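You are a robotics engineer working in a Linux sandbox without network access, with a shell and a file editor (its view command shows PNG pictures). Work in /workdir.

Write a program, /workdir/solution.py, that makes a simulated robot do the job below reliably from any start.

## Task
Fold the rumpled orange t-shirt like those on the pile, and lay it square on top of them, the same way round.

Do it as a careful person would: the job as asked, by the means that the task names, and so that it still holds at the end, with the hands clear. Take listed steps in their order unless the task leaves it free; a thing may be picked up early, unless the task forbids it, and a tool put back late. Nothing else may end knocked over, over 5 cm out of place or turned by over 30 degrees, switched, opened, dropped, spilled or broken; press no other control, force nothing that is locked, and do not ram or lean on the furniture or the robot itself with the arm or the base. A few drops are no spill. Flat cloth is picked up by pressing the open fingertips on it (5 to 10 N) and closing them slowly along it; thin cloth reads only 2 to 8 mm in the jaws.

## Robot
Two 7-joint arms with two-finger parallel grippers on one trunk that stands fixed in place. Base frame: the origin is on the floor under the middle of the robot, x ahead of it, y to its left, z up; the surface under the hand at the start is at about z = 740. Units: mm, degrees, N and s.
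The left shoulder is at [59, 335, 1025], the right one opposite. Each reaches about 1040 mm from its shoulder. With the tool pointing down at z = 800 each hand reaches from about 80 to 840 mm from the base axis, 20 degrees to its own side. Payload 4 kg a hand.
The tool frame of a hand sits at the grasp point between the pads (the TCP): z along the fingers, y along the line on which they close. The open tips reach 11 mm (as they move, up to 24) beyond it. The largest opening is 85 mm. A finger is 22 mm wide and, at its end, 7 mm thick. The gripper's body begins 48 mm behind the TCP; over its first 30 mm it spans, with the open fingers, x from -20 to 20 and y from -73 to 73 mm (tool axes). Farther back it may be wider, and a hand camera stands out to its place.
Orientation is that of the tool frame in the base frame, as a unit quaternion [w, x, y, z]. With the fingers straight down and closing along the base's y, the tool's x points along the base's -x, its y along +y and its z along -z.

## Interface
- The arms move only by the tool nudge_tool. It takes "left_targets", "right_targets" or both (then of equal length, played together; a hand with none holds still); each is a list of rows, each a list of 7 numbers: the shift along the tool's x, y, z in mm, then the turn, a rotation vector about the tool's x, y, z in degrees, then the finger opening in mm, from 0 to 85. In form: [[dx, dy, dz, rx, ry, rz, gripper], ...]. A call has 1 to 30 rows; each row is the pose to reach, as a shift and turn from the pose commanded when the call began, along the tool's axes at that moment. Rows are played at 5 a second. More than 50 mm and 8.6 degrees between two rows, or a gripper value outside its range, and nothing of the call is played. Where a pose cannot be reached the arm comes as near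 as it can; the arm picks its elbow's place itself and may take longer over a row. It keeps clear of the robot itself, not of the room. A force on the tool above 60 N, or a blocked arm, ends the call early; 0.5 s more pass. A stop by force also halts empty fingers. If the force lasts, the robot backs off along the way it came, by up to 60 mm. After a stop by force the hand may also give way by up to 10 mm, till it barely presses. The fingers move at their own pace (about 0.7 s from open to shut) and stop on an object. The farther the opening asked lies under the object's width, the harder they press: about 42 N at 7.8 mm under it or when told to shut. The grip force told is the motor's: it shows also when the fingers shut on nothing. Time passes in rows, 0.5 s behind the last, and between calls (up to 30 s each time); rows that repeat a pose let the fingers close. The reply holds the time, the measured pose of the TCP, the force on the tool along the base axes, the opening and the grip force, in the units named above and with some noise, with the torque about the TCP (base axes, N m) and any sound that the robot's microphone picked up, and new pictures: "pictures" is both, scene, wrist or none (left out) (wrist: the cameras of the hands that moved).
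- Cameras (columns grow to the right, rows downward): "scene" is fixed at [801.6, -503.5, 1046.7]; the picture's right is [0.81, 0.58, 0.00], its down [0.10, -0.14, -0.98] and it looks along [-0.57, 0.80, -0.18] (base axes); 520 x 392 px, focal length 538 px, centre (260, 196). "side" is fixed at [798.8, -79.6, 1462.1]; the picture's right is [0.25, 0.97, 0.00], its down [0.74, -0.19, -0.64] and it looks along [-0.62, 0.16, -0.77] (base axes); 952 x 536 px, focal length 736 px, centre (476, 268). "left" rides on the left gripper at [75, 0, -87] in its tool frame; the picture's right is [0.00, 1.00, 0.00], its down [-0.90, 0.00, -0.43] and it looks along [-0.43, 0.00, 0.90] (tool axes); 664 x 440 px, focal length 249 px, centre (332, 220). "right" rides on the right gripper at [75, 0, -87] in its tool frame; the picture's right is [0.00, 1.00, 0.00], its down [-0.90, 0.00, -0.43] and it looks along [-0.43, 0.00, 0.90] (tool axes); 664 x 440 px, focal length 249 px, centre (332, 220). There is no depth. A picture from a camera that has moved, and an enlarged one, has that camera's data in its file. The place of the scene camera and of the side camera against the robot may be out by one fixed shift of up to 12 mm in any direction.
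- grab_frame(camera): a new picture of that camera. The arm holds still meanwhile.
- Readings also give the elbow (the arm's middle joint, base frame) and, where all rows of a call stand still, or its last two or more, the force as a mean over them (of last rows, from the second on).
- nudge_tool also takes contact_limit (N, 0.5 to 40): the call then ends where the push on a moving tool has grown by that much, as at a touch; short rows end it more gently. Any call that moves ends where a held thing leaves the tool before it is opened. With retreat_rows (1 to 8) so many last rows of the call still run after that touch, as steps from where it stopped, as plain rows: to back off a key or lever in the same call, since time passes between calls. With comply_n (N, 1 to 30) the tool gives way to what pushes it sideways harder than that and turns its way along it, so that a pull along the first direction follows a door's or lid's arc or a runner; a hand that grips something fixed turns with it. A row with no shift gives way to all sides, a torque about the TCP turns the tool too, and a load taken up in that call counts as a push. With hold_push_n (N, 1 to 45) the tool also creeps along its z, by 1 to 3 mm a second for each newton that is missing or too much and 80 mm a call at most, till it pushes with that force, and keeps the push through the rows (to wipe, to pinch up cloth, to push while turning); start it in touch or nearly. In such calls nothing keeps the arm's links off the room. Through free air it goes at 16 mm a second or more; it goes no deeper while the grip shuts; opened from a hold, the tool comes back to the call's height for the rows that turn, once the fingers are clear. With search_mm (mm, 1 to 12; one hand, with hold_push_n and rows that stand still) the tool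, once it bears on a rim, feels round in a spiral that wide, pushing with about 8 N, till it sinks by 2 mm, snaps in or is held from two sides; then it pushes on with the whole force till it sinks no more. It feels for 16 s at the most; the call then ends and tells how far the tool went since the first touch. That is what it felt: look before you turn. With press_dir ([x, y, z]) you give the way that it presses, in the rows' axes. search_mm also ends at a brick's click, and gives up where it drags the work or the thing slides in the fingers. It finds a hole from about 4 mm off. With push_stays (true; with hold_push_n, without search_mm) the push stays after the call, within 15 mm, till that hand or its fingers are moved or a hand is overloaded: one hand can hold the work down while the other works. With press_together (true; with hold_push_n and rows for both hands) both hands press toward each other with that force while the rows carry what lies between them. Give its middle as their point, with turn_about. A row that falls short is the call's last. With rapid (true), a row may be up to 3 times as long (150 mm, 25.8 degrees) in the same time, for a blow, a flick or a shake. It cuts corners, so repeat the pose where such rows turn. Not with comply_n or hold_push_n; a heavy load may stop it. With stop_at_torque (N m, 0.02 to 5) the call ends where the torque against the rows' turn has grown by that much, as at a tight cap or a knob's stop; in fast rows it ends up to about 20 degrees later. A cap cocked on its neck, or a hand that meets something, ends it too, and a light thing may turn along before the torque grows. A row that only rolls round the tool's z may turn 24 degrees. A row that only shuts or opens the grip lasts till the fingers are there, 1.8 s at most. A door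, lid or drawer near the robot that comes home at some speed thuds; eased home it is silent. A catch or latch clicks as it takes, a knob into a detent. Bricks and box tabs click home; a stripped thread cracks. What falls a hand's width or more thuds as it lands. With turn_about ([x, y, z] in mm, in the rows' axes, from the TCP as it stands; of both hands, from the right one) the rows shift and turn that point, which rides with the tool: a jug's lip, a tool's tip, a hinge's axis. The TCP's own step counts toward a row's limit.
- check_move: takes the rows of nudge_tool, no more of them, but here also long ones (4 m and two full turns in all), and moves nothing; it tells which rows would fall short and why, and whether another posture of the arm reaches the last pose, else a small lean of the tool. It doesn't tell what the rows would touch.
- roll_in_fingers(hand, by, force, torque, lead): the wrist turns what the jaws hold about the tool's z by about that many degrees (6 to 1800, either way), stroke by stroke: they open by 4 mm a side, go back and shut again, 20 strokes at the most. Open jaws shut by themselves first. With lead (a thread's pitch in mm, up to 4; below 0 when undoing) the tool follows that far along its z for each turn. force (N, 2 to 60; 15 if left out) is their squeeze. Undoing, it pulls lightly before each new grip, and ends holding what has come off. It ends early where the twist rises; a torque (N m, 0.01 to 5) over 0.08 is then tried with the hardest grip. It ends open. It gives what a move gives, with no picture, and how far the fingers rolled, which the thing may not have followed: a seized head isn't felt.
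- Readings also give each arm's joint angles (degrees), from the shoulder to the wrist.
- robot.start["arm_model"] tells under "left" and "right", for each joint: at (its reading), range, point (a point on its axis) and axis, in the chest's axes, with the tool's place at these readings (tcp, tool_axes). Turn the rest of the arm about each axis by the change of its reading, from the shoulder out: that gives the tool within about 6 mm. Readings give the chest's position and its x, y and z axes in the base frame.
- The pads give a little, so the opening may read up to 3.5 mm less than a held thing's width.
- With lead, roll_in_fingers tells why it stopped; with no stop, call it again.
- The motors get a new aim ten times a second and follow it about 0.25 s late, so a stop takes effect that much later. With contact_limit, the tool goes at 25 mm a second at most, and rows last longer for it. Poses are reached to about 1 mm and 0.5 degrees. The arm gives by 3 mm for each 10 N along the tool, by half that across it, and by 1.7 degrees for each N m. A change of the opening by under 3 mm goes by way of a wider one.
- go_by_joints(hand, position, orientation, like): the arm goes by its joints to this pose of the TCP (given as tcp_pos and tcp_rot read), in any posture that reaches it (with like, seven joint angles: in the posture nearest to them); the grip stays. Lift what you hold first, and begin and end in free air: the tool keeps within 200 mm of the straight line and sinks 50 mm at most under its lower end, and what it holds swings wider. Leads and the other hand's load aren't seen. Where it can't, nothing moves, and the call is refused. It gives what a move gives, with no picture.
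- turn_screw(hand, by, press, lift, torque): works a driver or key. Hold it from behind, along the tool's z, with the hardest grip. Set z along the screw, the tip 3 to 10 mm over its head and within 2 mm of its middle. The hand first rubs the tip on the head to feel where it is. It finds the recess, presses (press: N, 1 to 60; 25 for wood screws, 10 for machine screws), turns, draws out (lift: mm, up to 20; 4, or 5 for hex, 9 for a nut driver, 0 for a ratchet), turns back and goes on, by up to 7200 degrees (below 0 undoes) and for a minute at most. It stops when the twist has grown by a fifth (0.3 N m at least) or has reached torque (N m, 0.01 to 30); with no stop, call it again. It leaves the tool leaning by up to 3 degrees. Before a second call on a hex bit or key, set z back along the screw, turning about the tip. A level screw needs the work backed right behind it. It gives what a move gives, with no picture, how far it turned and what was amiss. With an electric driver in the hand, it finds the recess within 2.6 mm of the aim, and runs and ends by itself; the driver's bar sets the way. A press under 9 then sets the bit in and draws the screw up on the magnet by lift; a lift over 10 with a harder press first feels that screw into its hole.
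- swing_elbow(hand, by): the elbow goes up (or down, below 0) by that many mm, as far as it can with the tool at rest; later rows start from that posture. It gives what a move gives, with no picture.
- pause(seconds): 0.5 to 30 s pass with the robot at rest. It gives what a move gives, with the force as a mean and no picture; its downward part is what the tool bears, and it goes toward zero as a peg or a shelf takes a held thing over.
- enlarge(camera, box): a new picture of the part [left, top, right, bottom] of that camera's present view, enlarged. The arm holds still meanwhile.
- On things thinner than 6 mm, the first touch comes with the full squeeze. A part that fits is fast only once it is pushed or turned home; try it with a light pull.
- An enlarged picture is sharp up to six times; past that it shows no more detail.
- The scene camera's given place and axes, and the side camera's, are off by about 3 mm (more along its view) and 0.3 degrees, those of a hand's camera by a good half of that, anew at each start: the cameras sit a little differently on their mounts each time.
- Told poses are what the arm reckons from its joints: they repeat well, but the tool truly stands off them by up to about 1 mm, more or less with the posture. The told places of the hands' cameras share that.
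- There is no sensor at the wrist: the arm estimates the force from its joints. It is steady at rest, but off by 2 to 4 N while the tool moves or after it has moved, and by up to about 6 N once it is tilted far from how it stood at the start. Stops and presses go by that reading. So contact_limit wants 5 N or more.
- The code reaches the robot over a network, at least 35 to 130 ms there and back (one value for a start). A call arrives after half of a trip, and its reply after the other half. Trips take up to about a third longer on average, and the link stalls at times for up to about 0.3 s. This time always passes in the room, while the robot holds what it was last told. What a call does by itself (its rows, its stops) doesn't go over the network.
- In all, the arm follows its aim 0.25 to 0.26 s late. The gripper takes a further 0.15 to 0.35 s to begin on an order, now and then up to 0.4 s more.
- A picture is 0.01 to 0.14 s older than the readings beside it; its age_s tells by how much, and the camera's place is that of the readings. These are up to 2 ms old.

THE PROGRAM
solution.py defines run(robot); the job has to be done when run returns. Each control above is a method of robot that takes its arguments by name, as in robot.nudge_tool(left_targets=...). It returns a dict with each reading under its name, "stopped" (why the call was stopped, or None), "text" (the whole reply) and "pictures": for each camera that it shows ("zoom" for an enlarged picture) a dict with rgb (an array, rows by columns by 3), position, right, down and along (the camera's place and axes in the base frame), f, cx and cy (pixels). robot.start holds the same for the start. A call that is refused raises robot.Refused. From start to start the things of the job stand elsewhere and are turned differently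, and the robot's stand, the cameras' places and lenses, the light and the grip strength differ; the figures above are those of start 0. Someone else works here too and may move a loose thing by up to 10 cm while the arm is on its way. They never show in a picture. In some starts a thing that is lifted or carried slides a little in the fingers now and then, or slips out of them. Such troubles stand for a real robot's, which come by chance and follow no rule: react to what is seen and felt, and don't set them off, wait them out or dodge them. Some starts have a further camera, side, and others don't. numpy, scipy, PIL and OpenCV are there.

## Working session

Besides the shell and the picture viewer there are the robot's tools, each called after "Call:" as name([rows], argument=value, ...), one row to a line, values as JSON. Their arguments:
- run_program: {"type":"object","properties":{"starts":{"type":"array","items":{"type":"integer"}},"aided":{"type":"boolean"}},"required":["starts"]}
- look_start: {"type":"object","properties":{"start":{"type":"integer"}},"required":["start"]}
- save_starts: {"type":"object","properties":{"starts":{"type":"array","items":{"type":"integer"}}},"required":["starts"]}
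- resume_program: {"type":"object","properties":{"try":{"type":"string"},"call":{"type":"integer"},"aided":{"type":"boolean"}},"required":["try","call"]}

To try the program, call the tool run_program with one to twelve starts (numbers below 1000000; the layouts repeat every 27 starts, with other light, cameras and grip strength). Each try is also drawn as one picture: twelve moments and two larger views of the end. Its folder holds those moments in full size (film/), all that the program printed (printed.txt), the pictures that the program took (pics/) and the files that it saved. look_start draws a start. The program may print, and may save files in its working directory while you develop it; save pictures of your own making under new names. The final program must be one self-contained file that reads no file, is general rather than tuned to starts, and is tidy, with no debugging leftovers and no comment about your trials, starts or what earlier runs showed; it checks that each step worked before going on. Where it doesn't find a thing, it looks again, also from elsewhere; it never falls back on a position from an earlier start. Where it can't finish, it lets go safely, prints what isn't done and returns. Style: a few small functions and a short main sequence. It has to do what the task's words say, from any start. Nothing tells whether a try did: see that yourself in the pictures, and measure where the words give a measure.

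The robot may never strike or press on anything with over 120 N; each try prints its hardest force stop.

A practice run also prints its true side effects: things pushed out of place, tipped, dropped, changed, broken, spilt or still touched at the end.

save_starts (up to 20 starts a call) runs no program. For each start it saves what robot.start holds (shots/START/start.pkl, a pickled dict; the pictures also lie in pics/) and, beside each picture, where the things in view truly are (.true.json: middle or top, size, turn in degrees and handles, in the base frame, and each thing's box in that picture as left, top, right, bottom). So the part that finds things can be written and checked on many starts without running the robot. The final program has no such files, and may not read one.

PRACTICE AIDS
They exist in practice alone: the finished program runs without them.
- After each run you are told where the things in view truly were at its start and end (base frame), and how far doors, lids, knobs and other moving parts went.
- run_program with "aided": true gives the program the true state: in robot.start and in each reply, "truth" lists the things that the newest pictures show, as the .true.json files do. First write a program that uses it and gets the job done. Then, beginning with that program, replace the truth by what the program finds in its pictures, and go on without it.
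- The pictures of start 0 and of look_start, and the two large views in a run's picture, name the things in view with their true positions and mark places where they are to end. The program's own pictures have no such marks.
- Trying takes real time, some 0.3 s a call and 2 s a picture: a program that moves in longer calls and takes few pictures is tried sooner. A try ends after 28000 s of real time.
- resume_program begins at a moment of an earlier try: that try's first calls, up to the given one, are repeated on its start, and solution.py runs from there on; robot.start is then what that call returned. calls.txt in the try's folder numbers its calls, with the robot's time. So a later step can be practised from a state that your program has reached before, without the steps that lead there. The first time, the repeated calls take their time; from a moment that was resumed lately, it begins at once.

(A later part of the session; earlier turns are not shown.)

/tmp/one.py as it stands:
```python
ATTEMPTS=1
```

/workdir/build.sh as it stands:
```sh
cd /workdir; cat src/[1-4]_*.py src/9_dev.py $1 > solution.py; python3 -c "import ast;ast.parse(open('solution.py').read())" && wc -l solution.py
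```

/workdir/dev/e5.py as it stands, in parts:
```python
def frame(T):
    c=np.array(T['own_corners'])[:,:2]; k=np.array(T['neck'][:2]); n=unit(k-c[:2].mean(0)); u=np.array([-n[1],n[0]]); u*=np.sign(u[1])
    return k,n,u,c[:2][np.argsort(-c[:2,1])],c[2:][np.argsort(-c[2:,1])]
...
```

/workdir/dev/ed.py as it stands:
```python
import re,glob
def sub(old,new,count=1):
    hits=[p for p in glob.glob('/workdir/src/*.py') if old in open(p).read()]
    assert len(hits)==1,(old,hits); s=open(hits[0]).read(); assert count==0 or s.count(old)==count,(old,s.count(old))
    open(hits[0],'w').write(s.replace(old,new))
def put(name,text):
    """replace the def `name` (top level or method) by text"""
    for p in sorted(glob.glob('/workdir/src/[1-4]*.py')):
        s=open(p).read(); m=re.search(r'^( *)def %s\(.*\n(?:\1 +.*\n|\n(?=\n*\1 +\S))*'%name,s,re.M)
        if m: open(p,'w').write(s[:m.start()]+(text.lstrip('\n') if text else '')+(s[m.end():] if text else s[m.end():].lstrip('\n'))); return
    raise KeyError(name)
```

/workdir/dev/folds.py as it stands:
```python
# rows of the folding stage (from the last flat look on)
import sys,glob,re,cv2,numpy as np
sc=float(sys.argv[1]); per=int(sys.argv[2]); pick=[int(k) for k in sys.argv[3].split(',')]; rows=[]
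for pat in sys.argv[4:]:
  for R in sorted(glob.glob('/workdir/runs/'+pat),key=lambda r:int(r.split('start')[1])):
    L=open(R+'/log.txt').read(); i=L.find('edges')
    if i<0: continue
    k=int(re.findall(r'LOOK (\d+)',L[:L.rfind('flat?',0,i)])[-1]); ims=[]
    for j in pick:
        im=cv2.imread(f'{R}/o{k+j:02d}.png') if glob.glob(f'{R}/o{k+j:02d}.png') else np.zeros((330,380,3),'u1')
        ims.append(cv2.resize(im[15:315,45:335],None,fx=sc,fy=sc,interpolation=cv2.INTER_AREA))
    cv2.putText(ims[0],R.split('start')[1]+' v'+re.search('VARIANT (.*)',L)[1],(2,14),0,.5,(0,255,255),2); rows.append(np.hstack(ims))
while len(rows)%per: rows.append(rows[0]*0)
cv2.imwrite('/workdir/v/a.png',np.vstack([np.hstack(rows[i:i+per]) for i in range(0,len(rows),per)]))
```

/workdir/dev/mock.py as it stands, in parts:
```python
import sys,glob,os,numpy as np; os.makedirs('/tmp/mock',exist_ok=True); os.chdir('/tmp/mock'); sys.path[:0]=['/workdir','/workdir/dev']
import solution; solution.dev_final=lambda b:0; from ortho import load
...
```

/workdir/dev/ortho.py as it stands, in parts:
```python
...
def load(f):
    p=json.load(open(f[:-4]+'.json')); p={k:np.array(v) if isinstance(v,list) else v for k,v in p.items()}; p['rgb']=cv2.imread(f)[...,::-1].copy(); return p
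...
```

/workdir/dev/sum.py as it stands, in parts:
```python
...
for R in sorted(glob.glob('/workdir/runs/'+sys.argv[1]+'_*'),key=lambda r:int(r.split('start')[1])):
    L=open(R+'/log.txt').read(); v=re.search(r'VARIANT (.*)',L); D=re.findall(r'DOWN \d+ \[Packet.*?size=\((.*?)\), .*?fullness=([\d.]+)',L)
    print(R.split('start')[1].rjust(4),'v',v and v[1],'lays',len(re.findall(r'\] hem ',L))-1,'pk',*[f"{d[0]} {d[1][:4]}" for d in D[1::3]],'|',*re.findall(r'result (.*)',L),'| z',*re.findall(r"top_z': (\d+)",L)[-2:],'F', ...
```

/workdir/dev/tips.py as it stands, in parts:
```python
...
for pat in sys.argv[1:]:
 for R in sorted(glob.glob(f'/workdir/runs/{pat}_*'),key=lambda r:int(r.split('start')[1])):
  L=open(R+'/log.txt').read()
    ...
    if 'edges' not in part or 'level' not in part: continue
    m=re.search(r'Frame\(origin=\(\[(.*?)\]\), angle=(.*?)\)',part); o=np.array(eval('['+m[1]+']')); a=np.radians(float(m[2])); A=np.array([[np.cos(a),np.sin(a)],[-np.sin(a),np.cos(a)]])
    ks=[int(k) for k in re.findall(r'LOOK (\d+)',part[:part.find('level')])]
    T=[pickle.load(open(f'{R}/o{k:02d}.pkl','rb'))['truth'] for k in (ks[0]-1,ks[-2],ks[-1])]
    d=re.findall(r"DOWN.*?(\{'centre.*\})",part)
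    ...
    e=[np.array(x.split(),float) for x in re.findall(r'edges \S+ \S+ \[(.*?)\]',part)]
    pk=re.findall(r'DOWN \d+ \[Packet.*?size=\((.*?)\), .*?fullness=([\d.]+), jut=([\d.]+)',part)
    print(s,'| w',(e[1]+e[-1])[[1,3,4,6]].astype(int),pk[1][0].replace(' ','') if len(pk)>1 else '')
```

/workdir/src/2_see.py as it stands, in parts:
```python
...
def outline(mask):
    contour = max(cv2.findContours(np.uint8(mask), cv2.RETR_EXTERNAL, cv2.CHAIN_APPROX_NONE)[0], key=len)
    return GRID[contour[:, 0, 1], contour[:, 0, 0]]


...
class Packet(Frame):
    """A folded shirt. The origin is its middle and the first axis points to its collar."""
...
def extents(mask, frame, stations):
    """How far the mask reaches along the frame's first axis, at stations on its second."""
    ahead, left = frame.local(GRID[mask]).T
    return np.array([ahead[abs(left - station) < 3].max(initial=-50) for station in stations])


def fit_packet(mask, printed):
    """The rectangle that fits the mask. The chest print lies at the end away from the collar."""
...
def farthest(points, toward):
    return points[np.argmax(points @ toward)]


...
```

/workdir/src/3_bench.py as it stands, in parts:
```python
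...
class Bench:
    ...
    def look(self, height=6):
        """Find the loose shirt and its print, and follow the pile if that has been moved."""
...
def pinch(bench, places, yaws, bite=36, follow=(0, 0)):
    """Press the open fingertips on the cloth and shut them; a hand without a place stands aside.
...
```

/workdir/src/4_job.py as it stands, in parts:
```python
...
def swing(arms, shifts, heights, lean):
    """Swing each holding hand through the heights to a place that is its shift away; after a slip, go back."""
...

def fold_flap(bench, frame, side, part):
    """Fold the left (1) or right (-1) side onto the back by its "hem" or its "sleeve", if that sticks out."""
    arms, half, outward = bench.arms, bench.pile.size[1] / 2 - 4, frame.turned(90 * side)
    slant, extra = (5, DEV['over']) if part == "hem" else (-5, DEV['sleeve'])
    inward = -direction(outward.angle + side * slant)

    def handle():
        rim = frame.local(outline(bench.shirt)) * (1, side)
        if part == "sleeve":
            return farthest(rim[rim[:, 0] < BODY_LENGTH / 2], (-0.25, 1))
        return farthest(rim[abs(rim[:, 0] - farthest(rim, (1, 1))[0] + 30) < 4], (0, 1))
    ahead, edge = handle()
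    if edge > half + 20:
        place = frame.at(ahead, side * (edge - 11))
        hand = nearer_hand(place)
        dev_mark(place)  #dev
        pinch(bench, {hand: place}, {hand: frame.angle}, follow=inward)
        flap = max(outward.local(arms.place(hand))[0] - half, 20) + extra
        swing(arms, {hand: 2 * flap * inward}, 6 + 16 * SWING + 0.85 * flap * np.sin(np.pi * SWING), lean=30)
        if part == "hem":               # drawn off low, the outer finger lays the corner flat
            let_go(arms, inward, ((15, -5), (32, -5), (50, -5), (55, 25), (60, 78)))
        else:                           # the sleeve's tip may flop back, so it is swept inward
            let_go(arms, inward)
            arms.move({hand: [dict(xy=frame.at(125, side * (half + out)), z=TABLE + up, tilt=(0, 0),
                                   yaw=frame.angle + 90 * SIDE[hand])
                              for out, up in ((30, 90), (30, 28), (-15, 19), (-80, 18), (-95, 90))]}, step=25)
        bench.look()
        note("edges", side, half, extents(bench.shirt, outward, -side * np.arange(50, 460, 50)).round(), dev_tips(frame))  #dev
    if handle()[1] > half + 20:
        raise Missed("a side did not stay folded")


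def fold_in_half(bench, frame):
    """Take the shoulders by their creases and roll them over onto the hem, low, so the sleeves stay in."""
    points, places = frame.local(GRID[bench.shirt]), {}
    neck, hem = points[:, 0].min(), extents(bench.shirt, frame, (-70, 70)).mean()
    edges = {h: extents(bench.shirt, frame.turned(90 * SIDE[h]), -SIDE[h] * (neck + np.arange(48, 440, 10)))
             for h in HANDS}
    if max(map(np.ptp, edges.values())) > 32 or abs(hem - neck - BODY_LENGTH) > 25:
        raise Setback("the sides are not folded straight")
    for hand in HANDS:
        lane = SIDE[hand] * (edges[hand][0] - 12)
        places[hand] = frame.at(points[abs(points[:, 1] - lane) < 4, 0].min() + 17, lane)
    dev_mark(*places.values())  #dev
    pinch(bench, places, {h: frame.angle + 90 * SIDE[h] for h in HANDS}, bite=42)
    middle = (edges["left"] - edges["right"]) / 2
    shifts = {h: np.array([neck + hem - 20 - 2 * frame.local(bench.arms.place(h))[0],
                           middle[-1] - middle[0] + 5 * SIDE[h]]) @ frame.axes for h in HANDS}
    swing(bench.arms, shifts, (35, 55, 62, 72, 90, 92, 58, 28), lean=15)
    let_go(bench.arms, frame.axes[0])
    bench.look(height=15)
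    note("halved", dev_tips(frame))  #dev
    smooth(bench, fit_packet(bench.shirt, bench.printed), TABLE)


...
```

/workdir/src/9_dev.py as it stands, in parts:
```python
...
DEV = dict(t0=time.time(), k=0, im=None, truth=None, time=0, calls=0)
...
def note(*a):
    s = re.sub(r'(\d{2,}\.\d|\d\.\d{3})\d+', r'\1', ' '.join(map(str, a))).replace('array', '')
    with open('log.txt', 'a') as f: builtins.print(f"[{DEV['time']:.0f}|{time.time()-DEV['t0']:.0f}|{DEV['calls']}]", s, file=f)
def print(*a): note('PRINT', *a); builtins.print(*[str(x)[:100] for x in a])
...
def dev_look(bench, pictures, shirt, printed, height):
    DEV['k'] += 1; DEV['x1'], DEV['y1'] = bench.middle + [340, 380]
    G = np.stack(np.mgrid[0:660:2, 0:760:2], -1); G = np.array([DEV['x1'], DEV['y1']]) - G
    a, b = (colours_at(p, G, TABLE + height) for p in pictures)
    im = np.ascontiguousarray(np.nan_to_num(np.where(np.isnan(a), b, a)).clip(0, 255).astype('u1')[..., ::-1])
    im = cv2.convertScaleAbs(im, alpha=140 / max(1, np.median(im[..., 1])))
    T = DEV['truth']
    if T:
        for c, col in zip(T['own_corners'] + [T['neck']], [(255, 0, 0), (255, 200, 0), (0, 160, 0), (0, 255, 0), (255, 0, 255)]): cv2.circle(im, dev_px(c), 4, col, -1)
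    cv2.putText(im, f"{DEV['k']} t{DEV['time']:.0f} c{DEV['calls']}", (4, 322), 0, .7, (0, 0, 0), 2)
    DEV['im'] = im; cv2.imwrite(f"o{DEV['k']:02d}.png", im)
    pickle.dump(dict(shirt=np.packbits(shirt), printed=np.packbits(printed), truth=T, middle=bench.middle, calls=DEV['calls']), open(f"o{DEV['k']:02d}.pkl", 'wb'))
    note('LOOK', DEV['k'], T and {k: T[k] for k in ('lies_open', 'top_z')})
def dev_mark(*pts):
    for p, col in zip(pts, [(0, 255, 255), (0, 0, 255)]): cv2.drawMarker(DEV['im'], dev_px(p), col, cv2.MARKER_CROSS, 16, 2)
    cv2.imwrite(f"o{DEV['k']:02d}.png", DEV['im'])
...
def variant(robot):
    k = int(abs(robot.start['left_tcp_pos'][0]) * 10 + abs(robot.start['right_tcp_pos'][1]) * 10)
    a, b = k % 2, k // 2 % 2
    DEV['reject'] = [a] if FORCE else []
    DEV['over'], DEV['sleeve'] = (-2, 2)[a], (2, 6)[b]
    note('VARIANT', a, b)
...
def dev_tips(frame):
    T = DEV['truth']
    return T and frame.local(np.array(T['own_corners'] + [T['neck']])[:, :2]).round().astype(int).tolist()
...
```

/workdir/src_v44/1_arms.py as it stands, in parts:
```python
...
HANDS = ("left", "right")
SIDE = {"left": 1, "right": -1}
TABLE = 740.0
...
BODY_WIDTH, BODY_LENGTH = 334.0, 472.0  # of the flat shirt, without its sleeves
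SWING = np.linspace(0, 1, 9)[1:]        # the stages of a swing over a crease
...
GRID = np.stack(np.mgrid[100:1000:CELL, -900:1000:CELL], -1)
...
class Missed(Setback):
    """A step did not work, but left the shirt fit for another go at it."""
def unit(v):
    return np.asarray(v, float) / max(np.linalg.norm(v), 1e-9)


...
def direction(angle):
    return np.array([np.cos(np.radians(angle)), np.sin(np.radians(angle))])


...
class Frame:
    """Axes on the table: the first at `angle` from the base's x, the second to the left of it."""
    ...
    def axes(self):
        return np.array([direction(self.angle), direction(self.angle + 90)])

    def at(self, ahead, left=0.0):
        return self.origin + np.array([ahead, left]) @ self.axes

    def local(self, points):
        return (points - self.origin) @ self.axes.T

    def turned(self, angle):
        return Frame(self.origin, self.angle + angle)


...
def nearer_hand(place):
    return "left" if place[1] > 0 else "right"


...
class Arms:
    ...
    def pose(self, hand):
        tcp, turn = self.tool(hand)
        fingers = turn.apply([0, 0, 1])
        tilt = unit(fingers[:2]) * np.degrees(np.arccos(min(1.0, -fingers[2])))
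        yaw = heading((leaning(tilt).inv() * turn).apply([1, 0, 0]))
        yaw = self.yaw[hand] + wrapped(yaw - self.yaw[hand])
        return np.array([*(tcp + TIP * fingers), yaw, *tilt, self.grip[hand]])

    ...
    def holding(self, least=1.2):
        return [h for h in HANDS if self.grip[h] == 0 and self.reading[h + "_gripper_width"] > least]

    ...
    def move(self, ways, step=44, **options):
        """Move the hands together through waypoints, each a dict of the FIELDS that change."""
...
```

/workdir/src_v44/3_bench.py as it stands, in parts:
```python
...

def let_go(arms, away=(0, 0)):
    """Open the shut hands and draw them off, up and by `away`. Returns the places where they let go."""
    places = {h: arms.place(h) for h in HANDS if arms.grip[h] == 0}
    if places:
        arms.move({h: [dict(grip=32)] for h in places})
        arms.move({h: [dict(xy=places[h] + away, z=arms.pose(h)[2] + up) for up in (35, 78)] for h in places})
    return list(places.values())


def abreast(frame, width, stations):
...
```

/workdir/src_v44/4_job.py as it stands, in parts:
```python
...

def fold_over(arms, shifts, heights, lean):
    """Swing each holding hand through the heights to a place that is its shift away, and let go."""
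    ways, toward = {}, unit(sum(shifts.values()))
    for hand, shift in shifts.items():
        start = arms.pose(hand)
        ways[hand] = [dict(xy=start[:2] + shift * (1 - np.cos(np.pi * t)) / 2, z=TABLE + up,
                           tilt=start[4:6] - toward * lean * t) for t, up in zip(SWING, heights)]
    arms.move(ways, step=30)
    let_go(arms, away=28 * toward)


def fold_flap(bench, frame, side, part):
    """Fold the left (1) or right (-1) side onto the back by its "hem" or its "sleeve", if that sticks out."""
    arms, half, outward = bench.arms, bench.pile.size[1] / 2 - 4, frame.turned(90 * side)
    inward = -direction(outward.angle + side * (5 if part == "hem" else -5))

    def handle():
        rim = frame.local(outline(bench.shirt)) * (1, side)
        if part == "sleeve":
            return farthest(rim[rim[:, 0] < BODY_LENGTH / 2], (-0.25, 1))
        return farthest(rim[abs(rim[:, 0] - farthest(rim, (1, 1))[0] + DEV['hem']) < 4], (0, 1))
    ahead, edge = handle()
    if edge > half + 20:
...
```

View /workdir/v/a.png

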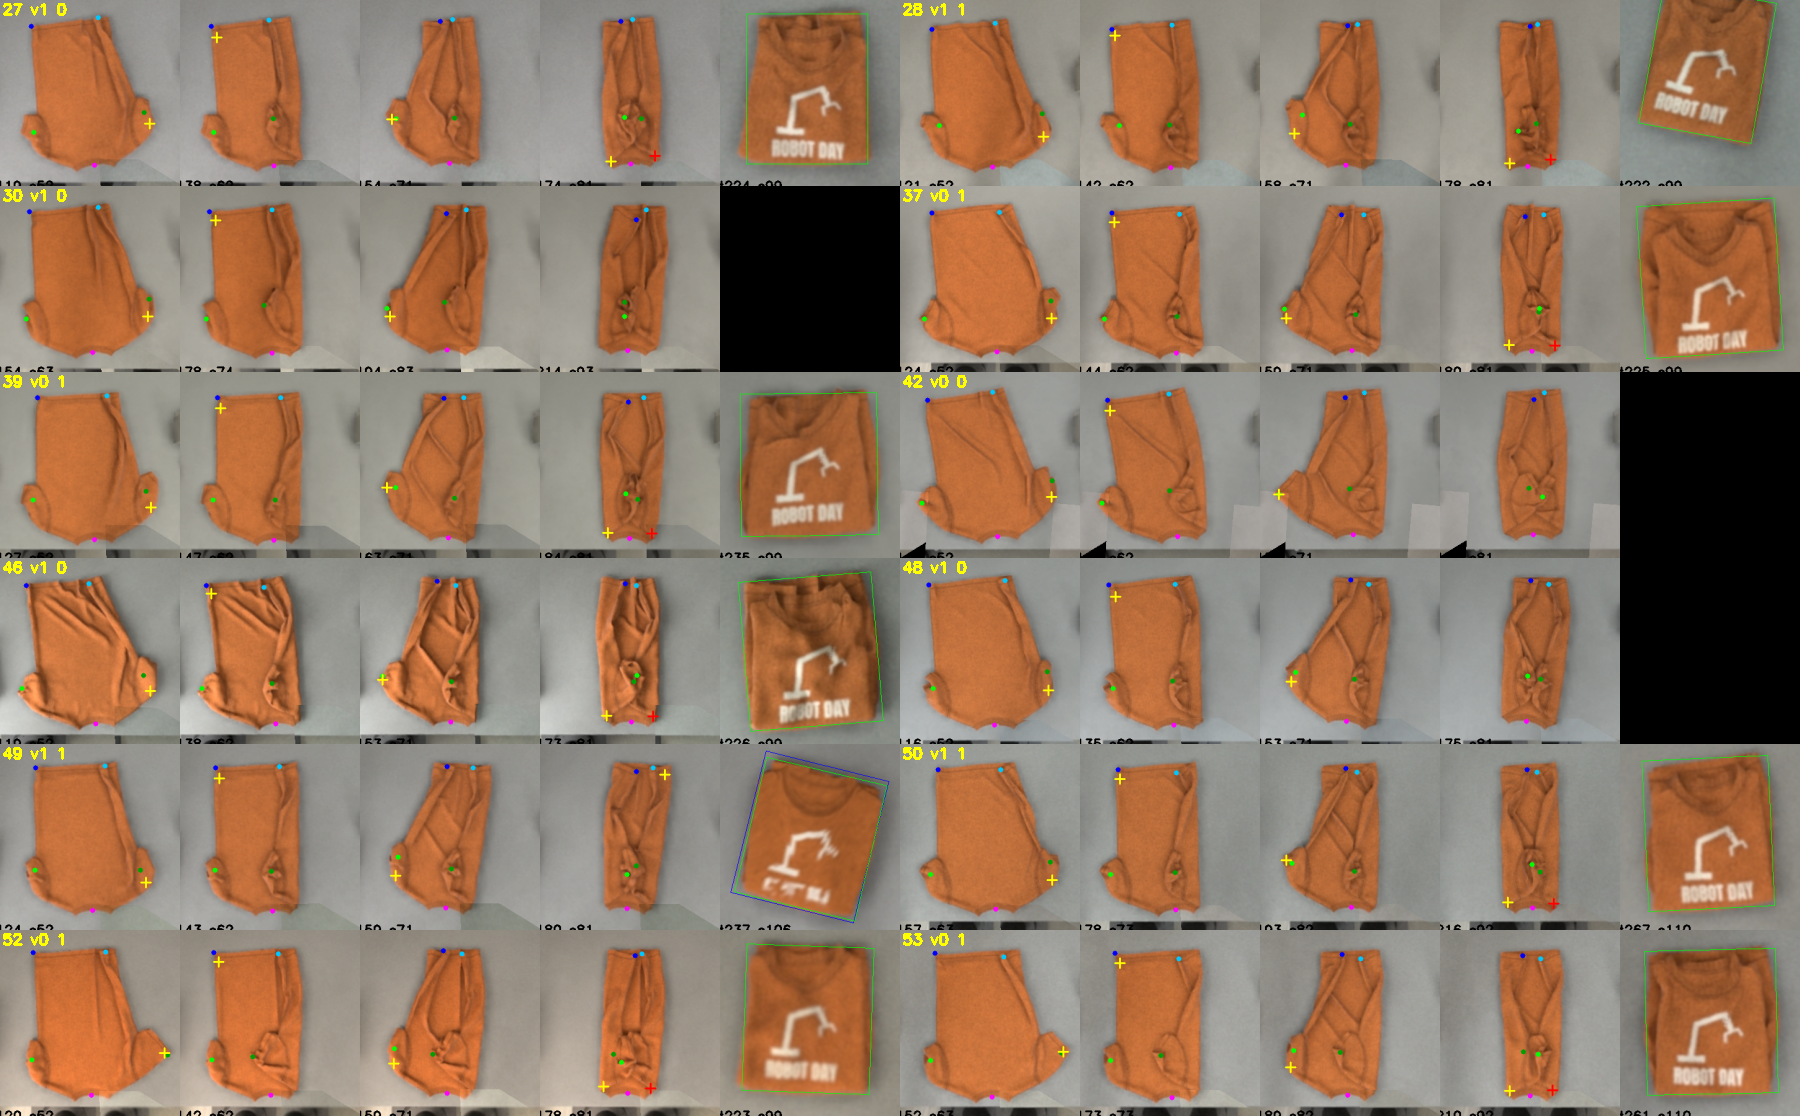

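```bash
cd /workdir && cat > dev/widths.py <<'EOF'
import sys,glob,re,pickle,numpy as np
src=''.join(open(p).read() for p in sorted(glob.glob('/workdir/src/[12]_*.py'))); exec(src)
for pat in sys.argv[1:]:
 rows=[]
 for R in sorted(glob.glob(f'/workdir/runs/{pat}_*'),key=lambda r:int(r.split('start')[1])):
  L=open(R+'/log.txt').read(); v=re.search(r'VARIANT (.*)',L)[1]
  for part in L.split('flat?')[1:]:
    if 'edges' not in part: continue
    m=re.search(r'Frame\(origin=\(\[(.*?)\]\), angle=(.*?)\)',part); F=Frame(np.array(eval('['+m[1]+']')),float(m[2]))
    k=int(re.findall(r'LOOK (\d+)',part[:part.rfind('edges')])[-1]); d=pickle.load(open(f'{R}/o{k:02d}.pkl','rb'))
    mask=np.unpackbits(d['shirt'])[:GRID[...,0].size].reshape(GRID.shape[:2])>0
    st=np.array([60,150,235,330,440]); l,r=(extents(mask,F.turned(90*s),-s*st) for s in (1,-1))
    c=F.local(np.array(d['truth']['own_corners'])[:2,:2])[:,1].round() if d['truth'] else ''
    pk=re.findall(r'DOWN \d+ \[Packet.*?size=\((.*?)\), .*?fullness=([\d.]+), jut=([\d.]+)',part)
    rows.append(f"v{v} {R.split('/')[-1].replace('_start',' ')} w{(l+r).astype(int)} mid{((l-r)/2).astype(int)} corners{c} "+(' '.join(pk[1]) if len(pk)>1 else ''))
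 print('\n'.join(sorted(rows)))
EOF
python3 dev/widths.py 044 046 047
```

```text
v0 0 044 32 w[180 190 200 202 200] mid[ 0  0 -1 -1  6] corners[ 44. -47.] [230.5, 214.9] 0.927 3.396
v0 0 044 34 w[184 196 204 208 188] mid[-3 -5 -3 -1  2] corners[ 31. -37.] [231.3, 224.2] 0.900 3.332
v0 0 044 40 w[174 184 190 200 196] mid[  1  -4  -7 -10  -4] corners[ 40. -38.] [236.5, 214. ] 0.939 2.930
v0 0 044 44 w[170 178 182 186 182] mid[ 5  2 -2 -5 -2] corners[ 28. -29.] 
v0 0 044 45 w[182 182 190 192 178] mid[-12 -10  -7   0   7] corners[ 55. -74.] [238. , 204.3] 0.926 3.092
v0 1 044 29 w[184 192 198 196 180] mid[-7 -2  0  0  1] corners[ 61. -27.] [235.1, 206.2] 0.889 5.886
v0 1 044 31 w[184 196 200 206 216] mid[ 0 -4 -2 -4 -7] corners[  34. -101.] [235.6, 242.5] 0.896 5.654
v0 1 044 43 w[178 186 196 196 200] mid[-2  0  1  5  0] corners[ 41. -50.] [231.1, 217.4] 0.923 2.772
v1 0 044 35 w[182 194 200 200 196] mid[-9 -8 -7 -3  2] corners[ 48. -41.] [230.8, 211.3] 0.928 1.867
v1 0 044 38 w[184 188 192 188 196] mid[2 1 0 0 2] corners[ 40. -44.] [235.2, 220.6] 0.908 7.354
v1 0 044 41 w[180 186 192 192 193] mid[ 1 -3 -5 -1 -4] corners[ 94. -48.] [230. , 224.2] 0.901 3.223
v1 1 044 36 w[180 174 194 194 190] mid[-22 -28 -18 -14  -6] corners[ 28. -37.] 
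v0 0 046 32 w[166 180 186 184 168] mid[12  5  2  0  7] corners[ 25. -19.] [225.5, 210. ] 0.853 7.674
v0 0 046 34 w[190 204 212 204 184] mid[-4 -4 -4 -4  2] corners[ 11. -26.] [232.4, 234.1] 0.896 2.566
v0 0 046 40 w[184 192 197 192 178] mid[ 5  0 -3 -5 -4] corners[ 54. -29.] [238.3, 217.8] 0.884 5.262
v0 0 046 44 w[178 176 192 188 182] mid[ -8 -11  -7  -5  -2] corners[ 32. -24.] [236.8, 210.1] 0.941 2.470
v0 0 046 45 w[176 178 188 188 174] mid[ 2  0 -1 -1  5] corners[ 19. -15.] [237.9, 208.5] 0.904 3.032
v0 1 046 29 w[196 206 204 186 160] mid[-3 -3 -2 -2  2] corners[32. -6.] [236.1, 228.1] 0.840 6.157
v0 1 046 31 w[184 198 204 196 172] mid[ 4  0 -2 -3 -1] corners[ 35. -31.] [230.3, 209.5] 0.881 6.448
v0 1 046 43 w[180 190 192 184 164] mid[9 6 4 4 2] corners[ 23. -54.] [237. , 204.9] 0.898 3.866
v1 0 046 35 w[192 200 206 206 186] mid[ 6  3 -1 -2 -1] corners[ 24. -31.] [233.9, 223.8] 0.869 2.872
v1 0 046 38 w[186 196 202 198 186] mid[ 0 -3 -2 -2  1] corners[ 14. -29.] [234.3, 206. ] 0.896 6.019
v1 0 046 41 w[194 200 190 188 184] mid[ 5  3 -4 -2  5] corners[ 19. -38.] [230.1, 213.9] 0.927 3.781
v1 1 046 36 w[174 184 186 178 164] mid[-10 -10  -6  -8   0] corners[ 18. -29.] [233.4, 228.6] 0.867 4.030
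v0 0 047 42 w[190 206 216 214 178] mid[  3   0  -1 -11 -19] corners[-23. -59.] 
v0 1 047 37 w[172 176 180 194 180] mid[  0  -2  -5 -11 -19] corners[ -0. -61.] [245.1, 222.2] 0.915 2.498
v0 1 047 39 w[166 184 192 202 188] mid[  4   0  -3  -6 -10] corners[  1. -48.] [229.1, 220.9] 0.889 4.309
v0 1 047 52 w[176 184 190 188 172] mid[ 3 -2 -4 -6 -4] corners[ -8. -31.] [236.1, 205.1] 0.904 6.376
v0 1 047 53 w[162 168 178 186 192] mid[-6 -5 -3  4  8] corners[ 34. -25.] [232.8, 211.9] 0.908 3.348
v1 0 047 27 w[168 182 188 174 164] mid[-2  1  0 -1  6] corners[32. -5.] [241.9, 195.8] 0.859 11.6
v1 0 047 30 w[188 194 196 198 172] mid[  4  -1  -4  -9 -18] corners[-17. -48.] 
v1 0 047 46 w[174 182 190 194 176] mid[  6   2  -1  -2 -13] corners[ -8. -43.] [240.9, 214.7] 0.917 1.924
v1 0 047 48 w[176 192 196 202 172] mid[  5  -3 -12 -19 -33] corners[ -1. -58.] 
v1 1 047 28 w[156 166 172 182 170] mid[-2 -2 -3  2 11] corners[  3. -21.] [229.9, 183.9] 0.924 4.408
v1 1 047 49 w[158 168 177 174 154] mid[-2 -2  0  2  5] corners[23.  7.] [244.8, 212.8] 0.895 5.789
v1 1 047 50 w[170 178 184 180 172] mid[2 4 5 5 9] corners[ 15. -16.] [242.6, 203.9] 0.896 3.200
```

```bash
cd /workdir && cat > dev/w2.py <<'EOF'
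import sys,glob,re,pickle,numpy as np
src=''.join(open(p).read() for p in sorted(glob.glob('/workdir/src/[12]_*.py'))); exec(src)
for pat in sys.argv[1:]:
 for R in sorted(glob.glob(f'/workdir/runs/{pat}_*'),key=lambda r:int(r.split('start')[1])):
  L=open(R+'/log.txt').read()
  if 'halved' not in L: continue
  k=int(re.findall(r'LOOK (\d+)',L[:L.find('halved')])[-1]); P=[]
  for j in (k-1,k):
    d=pickle.load(open(f'{R}/o{j:02d}.pkl','rb')); un=lambda m:np.unpackbits(d[m])[:GRID[...,0].size].reshape(GRID.shape[:2])>0
    P.append(fit_packet(un('shirt'),un('printed')).size.min())
  pk=re.findall(r'DOWN \d+ \[Packet.*?size=\(\[(.*?),(.*?)\]\), .*?fullness=([\d.]+), jut=([\d.]+)',L)
  print(R.split('/')[-1].replace('_start',' '),np.round(P),[round(float(p[1])) for p in pk[1:]], re.findall(r'level (\d+)',L),end=' | ')
 print()
EOF
python3 dev/w2.py 044 046 047; python3 dev/folds.py 1.0 2 4,5,7 044_start34 046_start34 046_start36 046_start29 047_start37 047_start49
```

```text
044 29 [200. 200.] [206, 217] ['749', '789'] | 044 31 [202. 210.] [242] ['749'] | 044 32 [203. 212.] [215, 214] ['749', '790'] | 044 34 [206. 220.] [224] ['749'] | 044 35 [202. 202.] [211, 216] ['748', '789'] | 044 38 [193. 218.] [221, 216] ['748', '790'] | 044 40 [192. 212.] [214, 216] ['749', '790'] | 044 41 [194. 216.] [224, 221] ['749', '791'] | 044 43 [200. 208.] [217, 220] ['749', '790'] | 044 45 [190. 201.] [204, 204] ['749', '790'] | 
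046 29 [206. 223.] [228, 208, 229, 234] ['747', '788'] | 046 31 [205. 207.] [210, 213] ['761', '790'] | 046 32 [188. 205.] [210, 214] ['749', '791'] | 046 34 [211. 224.] [234] ['749'] | 046 35 [206. 215.] [224, 231] ['748', '789'] | 046 36 [186. 220.] [229] ['751'] | 046 38 [202. 204.] [206, 206] ['748', '790'] | 046 40 [199. 212.] [218, 224] ['749', '790'] | 046 41 [195. 204.] [214, 216] ['750', '791'] | 046 43 [192. 200.] [205, 210] ['749', '789'] | 046 44 [192. 201.] [210, 213] ['749', '790'] | 046 45 [189. 205.] [208, 206] ['749', '790'] | 
047 27 [188. 192.] [196] ['751'] | 047 28 [182. 177.] [184] ['748'] | 047 37 [190. 212.] [222, 217] ['748', '791'] | 047 39 [202. 214.] [221, 220] ['752', '790'] | 047 46 [195. 209.] [215, 212] ['749', '791'] | 047 49 [178. 203.] [213, 209] ['751', '792'] | 047 50 [185. 196.] [204, 207] ['749', '790'] | 047 52 [191. 198.] [205, 206] ['747', '790'] | 047 53 [183. 208.] [212, 206] ['748', '791'] | 
```

View /workdir/v/a.png

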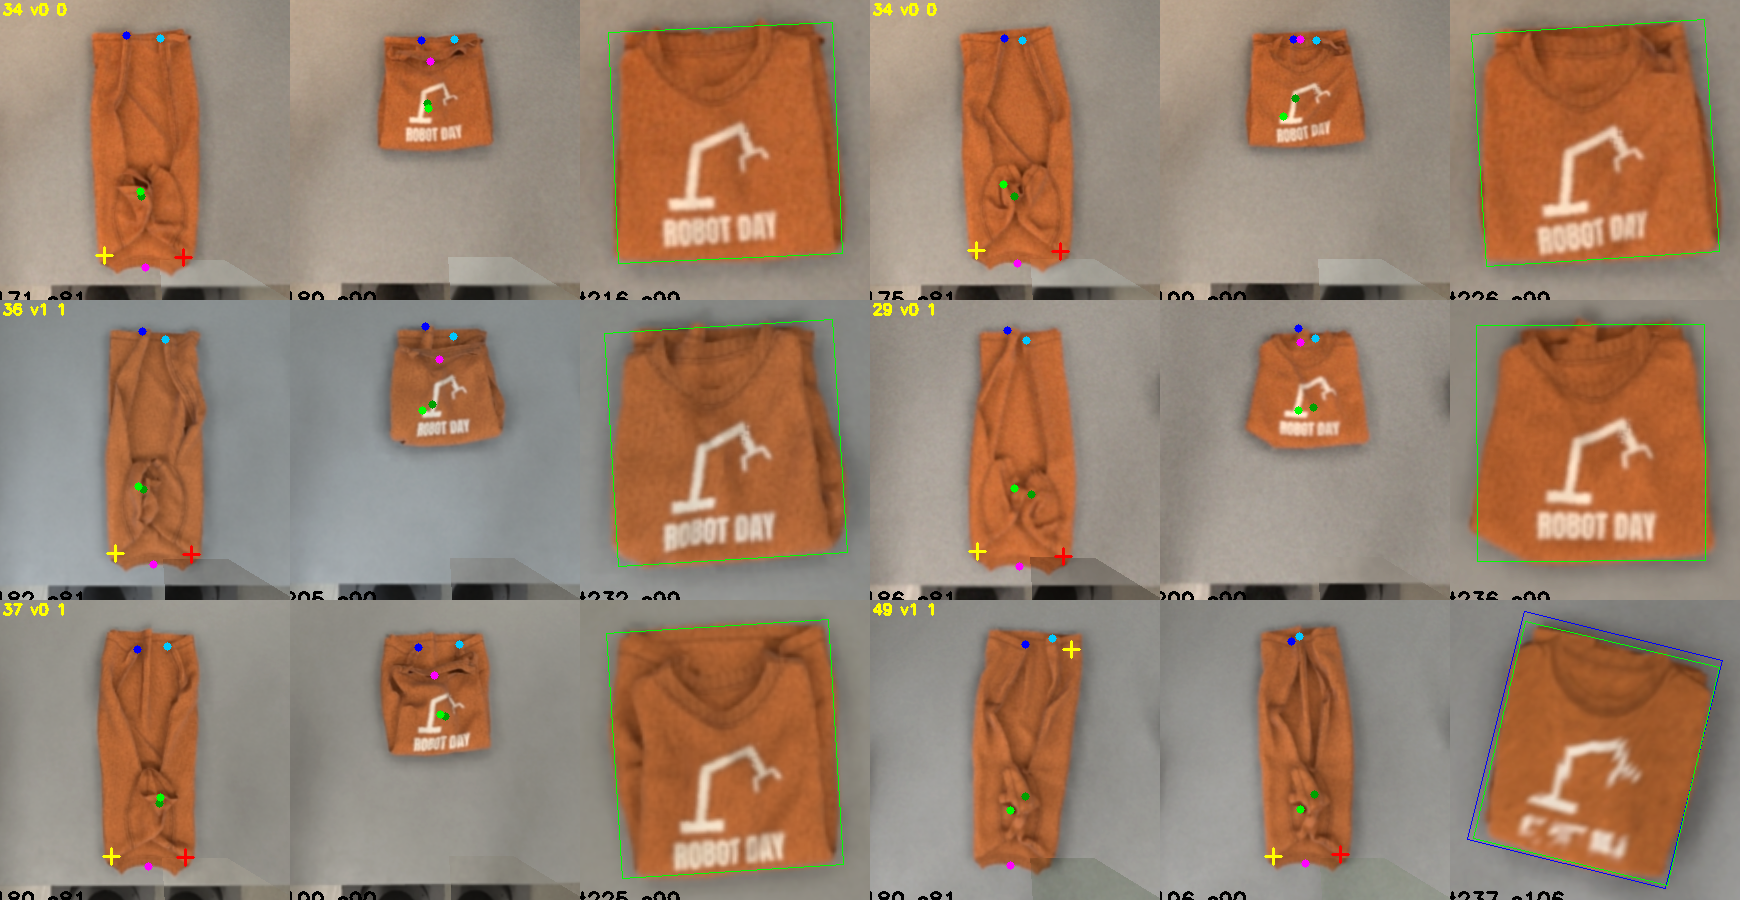

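```bash
cd /workdir && cat > /tmp/e.py <<'EOF'
import sys; sys.path.insert(0,'/workdir/dev')
from ed import *
put('let_go','''
def let_go(arms, away=(0, 0)):
    """Open the shut hands and draw them off, up and by `away`. Returns the places where they let go."""
    places = {h: arms.place(h) for h in HANDS if arms.grip[h] == 0}
    if places:
        arms.move({h: [dict(grip=32)] for h in places})
        arms.move({h: [dict(xy=places[h] + away, z=arms.pose(h)[2] + up) for up in (35, 78)] for h in places})
    return list(places.values())
''')
put('swing','''
def fold_over(arms, shifts, heights, lean):
    """Swing each holding hand through the heights to a place that is its shift away, and let go."""
    starts, toward = {h: arms.pose(h) for h in shifts}, unit(sum(shifts.values()))
    try:
        arms.move({h: [dict(xy=start[:2] + shifts[h] * (1 - np.cos(np.pi * t)) / 2, z=TABLE + up,
                            tilt=start[4:6] - toward * lean * t) for t, up in zip(SWING, heights)]
                   for h, start in starts.items()}, step=30)
    except Setback as slip:
        arms.move({h: [dict(xy=start[:2], z=TABLE + 25, tilt=start[4:6]) if h in arms.holding()
                       else dict(z=TABLE + 110)] for h, start in starts.items()}, step=30)
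        raise Missed(slip)
    let_go(arms, away=28 * toward)


def sweep_inward(arms, hand, frame, side, half):
    """Brush over a folded side from its crease, so that the sleeve and loose cloth lie down inward."""
    arms.move({hand: [dict(xy=frame.at(ahead, side * (half + out)), z=TABLE + up, tilt=(0, 0),
                           yaw=frame.angle + 90 * SIDE[hand])
                      for ahead, length in ((125, 88), (310, 65))[:DEV['sweeps']]
                      for out, up in ((30, 90), (30, 26), (-12, 18), (-length, 17), (-length - 10, 90))]}, step=25)
''')
put('fold_flap','''
def fold_flap(bench, frame, side, part):
    """Fold the left (1) or right (-1) side onto the back by its "hem" or its "sleeve", if that sticks out."""
    arms, half, outward = bench.arms, bench.pile.size[1] / 2 - 5, frame.turned(90 * side)
    inward = -direction(outward.angle + side * (5 if part == "hem" else -5))

    def handle():
        rim = frame.local(outline(bench.shirt)) * (1, side)
        if part == "sleeve":
            return farthest(rim[rim[:, 0] < BODY_LENGTH / 2], (-0.25, 1))
        return farthest(rim[abs(rim[:, 0] - farthest(rim, (1, 1))[0] + 30) < 4], (0, 1))
    ahead, edge = handle()
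    if edge > half + 20:
        place = frame.at(ahead, side * (edge - 11))
        hand = nearer_hand(place)
        dev_mark(place)  #dev
        pinch(bench, {hand: place}, {hand: frame.angle}, follow=inward)
        flap = max(outward.local(arms.place(hand))[0] - half, 20) + DEV['over'] * (part == "hem")
        fold_over(arms, {hand: 2 * flap * inward}, 6 + 16 * SWING + 0.85 * flap * np.sin(np.pi * SWING), lean=DEV['lean'] if part == "hem" else 30)
        if part == "sleeve":
            sweep_inward(arms, hand, frame, side, half)
        bench.look()
        note("edges", side, half, extents(bench.shirt, outward, -side * np.arange(50, 460, 50)).round(), dev_tips(frame))  #dev
    if handle()[1] > half + 20:
        raise Missed("a side did not stay folded")
''')
sub('''    swing(bench.arms, shifts, (35, 55, 62, 72, 90, 92, 58, 28), lean=15)
    let_go(bench.arms, frame.axes[0])
''','''    fold_over(bench.arms, shifts, (35, 55, 62, 72, 90, 92, 58, 28), lean=15)
''')
sub('''DEV['over'], DEV['sleeve'] = (-2, 2)[a], (2, 6)[b]''','''DEV['over'], DEV['sweeps'], DEV['lean'] = 2, 2, (30, 42)[a]''')
EOF
python3 /tmp/e.py; sh build.sh /tmp/one.py && python3 dev/mock.py 026_start1 2>&1 | tail -3; grep -A22 "flat?" runs/044_start34/log.txt | tail -18 | cut -c1-150
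```

```text
923 solution.py
026_start1 returned
      l: [ 451  539 1182    0    2    1   85] F[-1.2, 0.7, 0.7] w85.3 g0.1 q[-47, 20, -32, 55, 12, 105, 20] 
      r: [ 728 -153  748    0    0    0   36] F[0.2, 0.3, 0.6] w36.5 g0.0 q[9, 70, -19, 39, 19, 73, -22]
[106|490|46]  . nudge ['hold_push_n']  
      l: [ 451  539 1182    0    2    1   85] F[-1.2, 1.7, 1.6] w85.3 g0.0 q[-47, 20, -32, 55, 12, 105, 20] 
      r: [ 731 -134  742    0    0    0    0] F[-0.5, 0.1, 5.0] w6.1 g3.2 q[11, 72, -19, 35, 18, 75, -23]
[109|509|47]  . nudge   
      l: [ 451  539 1182    0    2    1   85] F[-1.2, 2.0, 1.1] w85.3 g0.0 q[-46, 20, -32, 55, 12, 105, 20] 
      r: [736 -56 755   0  13 -16   0] F[-1.4, 1.4, 0.7] w3.2 g34.3 q[30, 73, -7, 32, 29, 74, -40]
[110|517|48]  . nudge   
      l: [ 451  539 1182    0    2    1   85] F[-0.9, 1.7, 1.5] w85.3 g0.1 q[-46, 20, -32, 55, 12, 105, 20] 
      r: [736 -56 755   0  13 -16  32] F[-1.4, 1.1, 0.1] w31.9 g0.1 q[30, 73, -7, 32, 29, 74, -40]
[112|522|49]  . nudge   
      l: [ 451  539 1182    0    2    1   85] F[-0.6, 1.9, 0.6] w85.3 g0.1 q[-46, 20, -32, 55, 12, 105, 20] 
      r: [737 -28 832   0  16 -14  32] F[-1.6, 0.7, -1.5] w31.9 g0.0 q[31, 68, -7, 29, 28, 79, -38]
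[115|524|50]  . nudge ['rapid']  
      l: [ 478  162 1230    0   14    0   85] F[-1.6, 1.3, 0.6] w85.3 g0.0 q[-2, 16, -44, 55, 20, 102, -34] 
      r: [ 477 -160 1229    0   14    0   85] F[-1.1, 0.2, -0.7] w85.3 g0.1 q[15, 12, -16, 57, 11, 99, -28]
[115|526|52] LOOK 5 {'lies_open': 0.82, 'top_z': 781.0}
```

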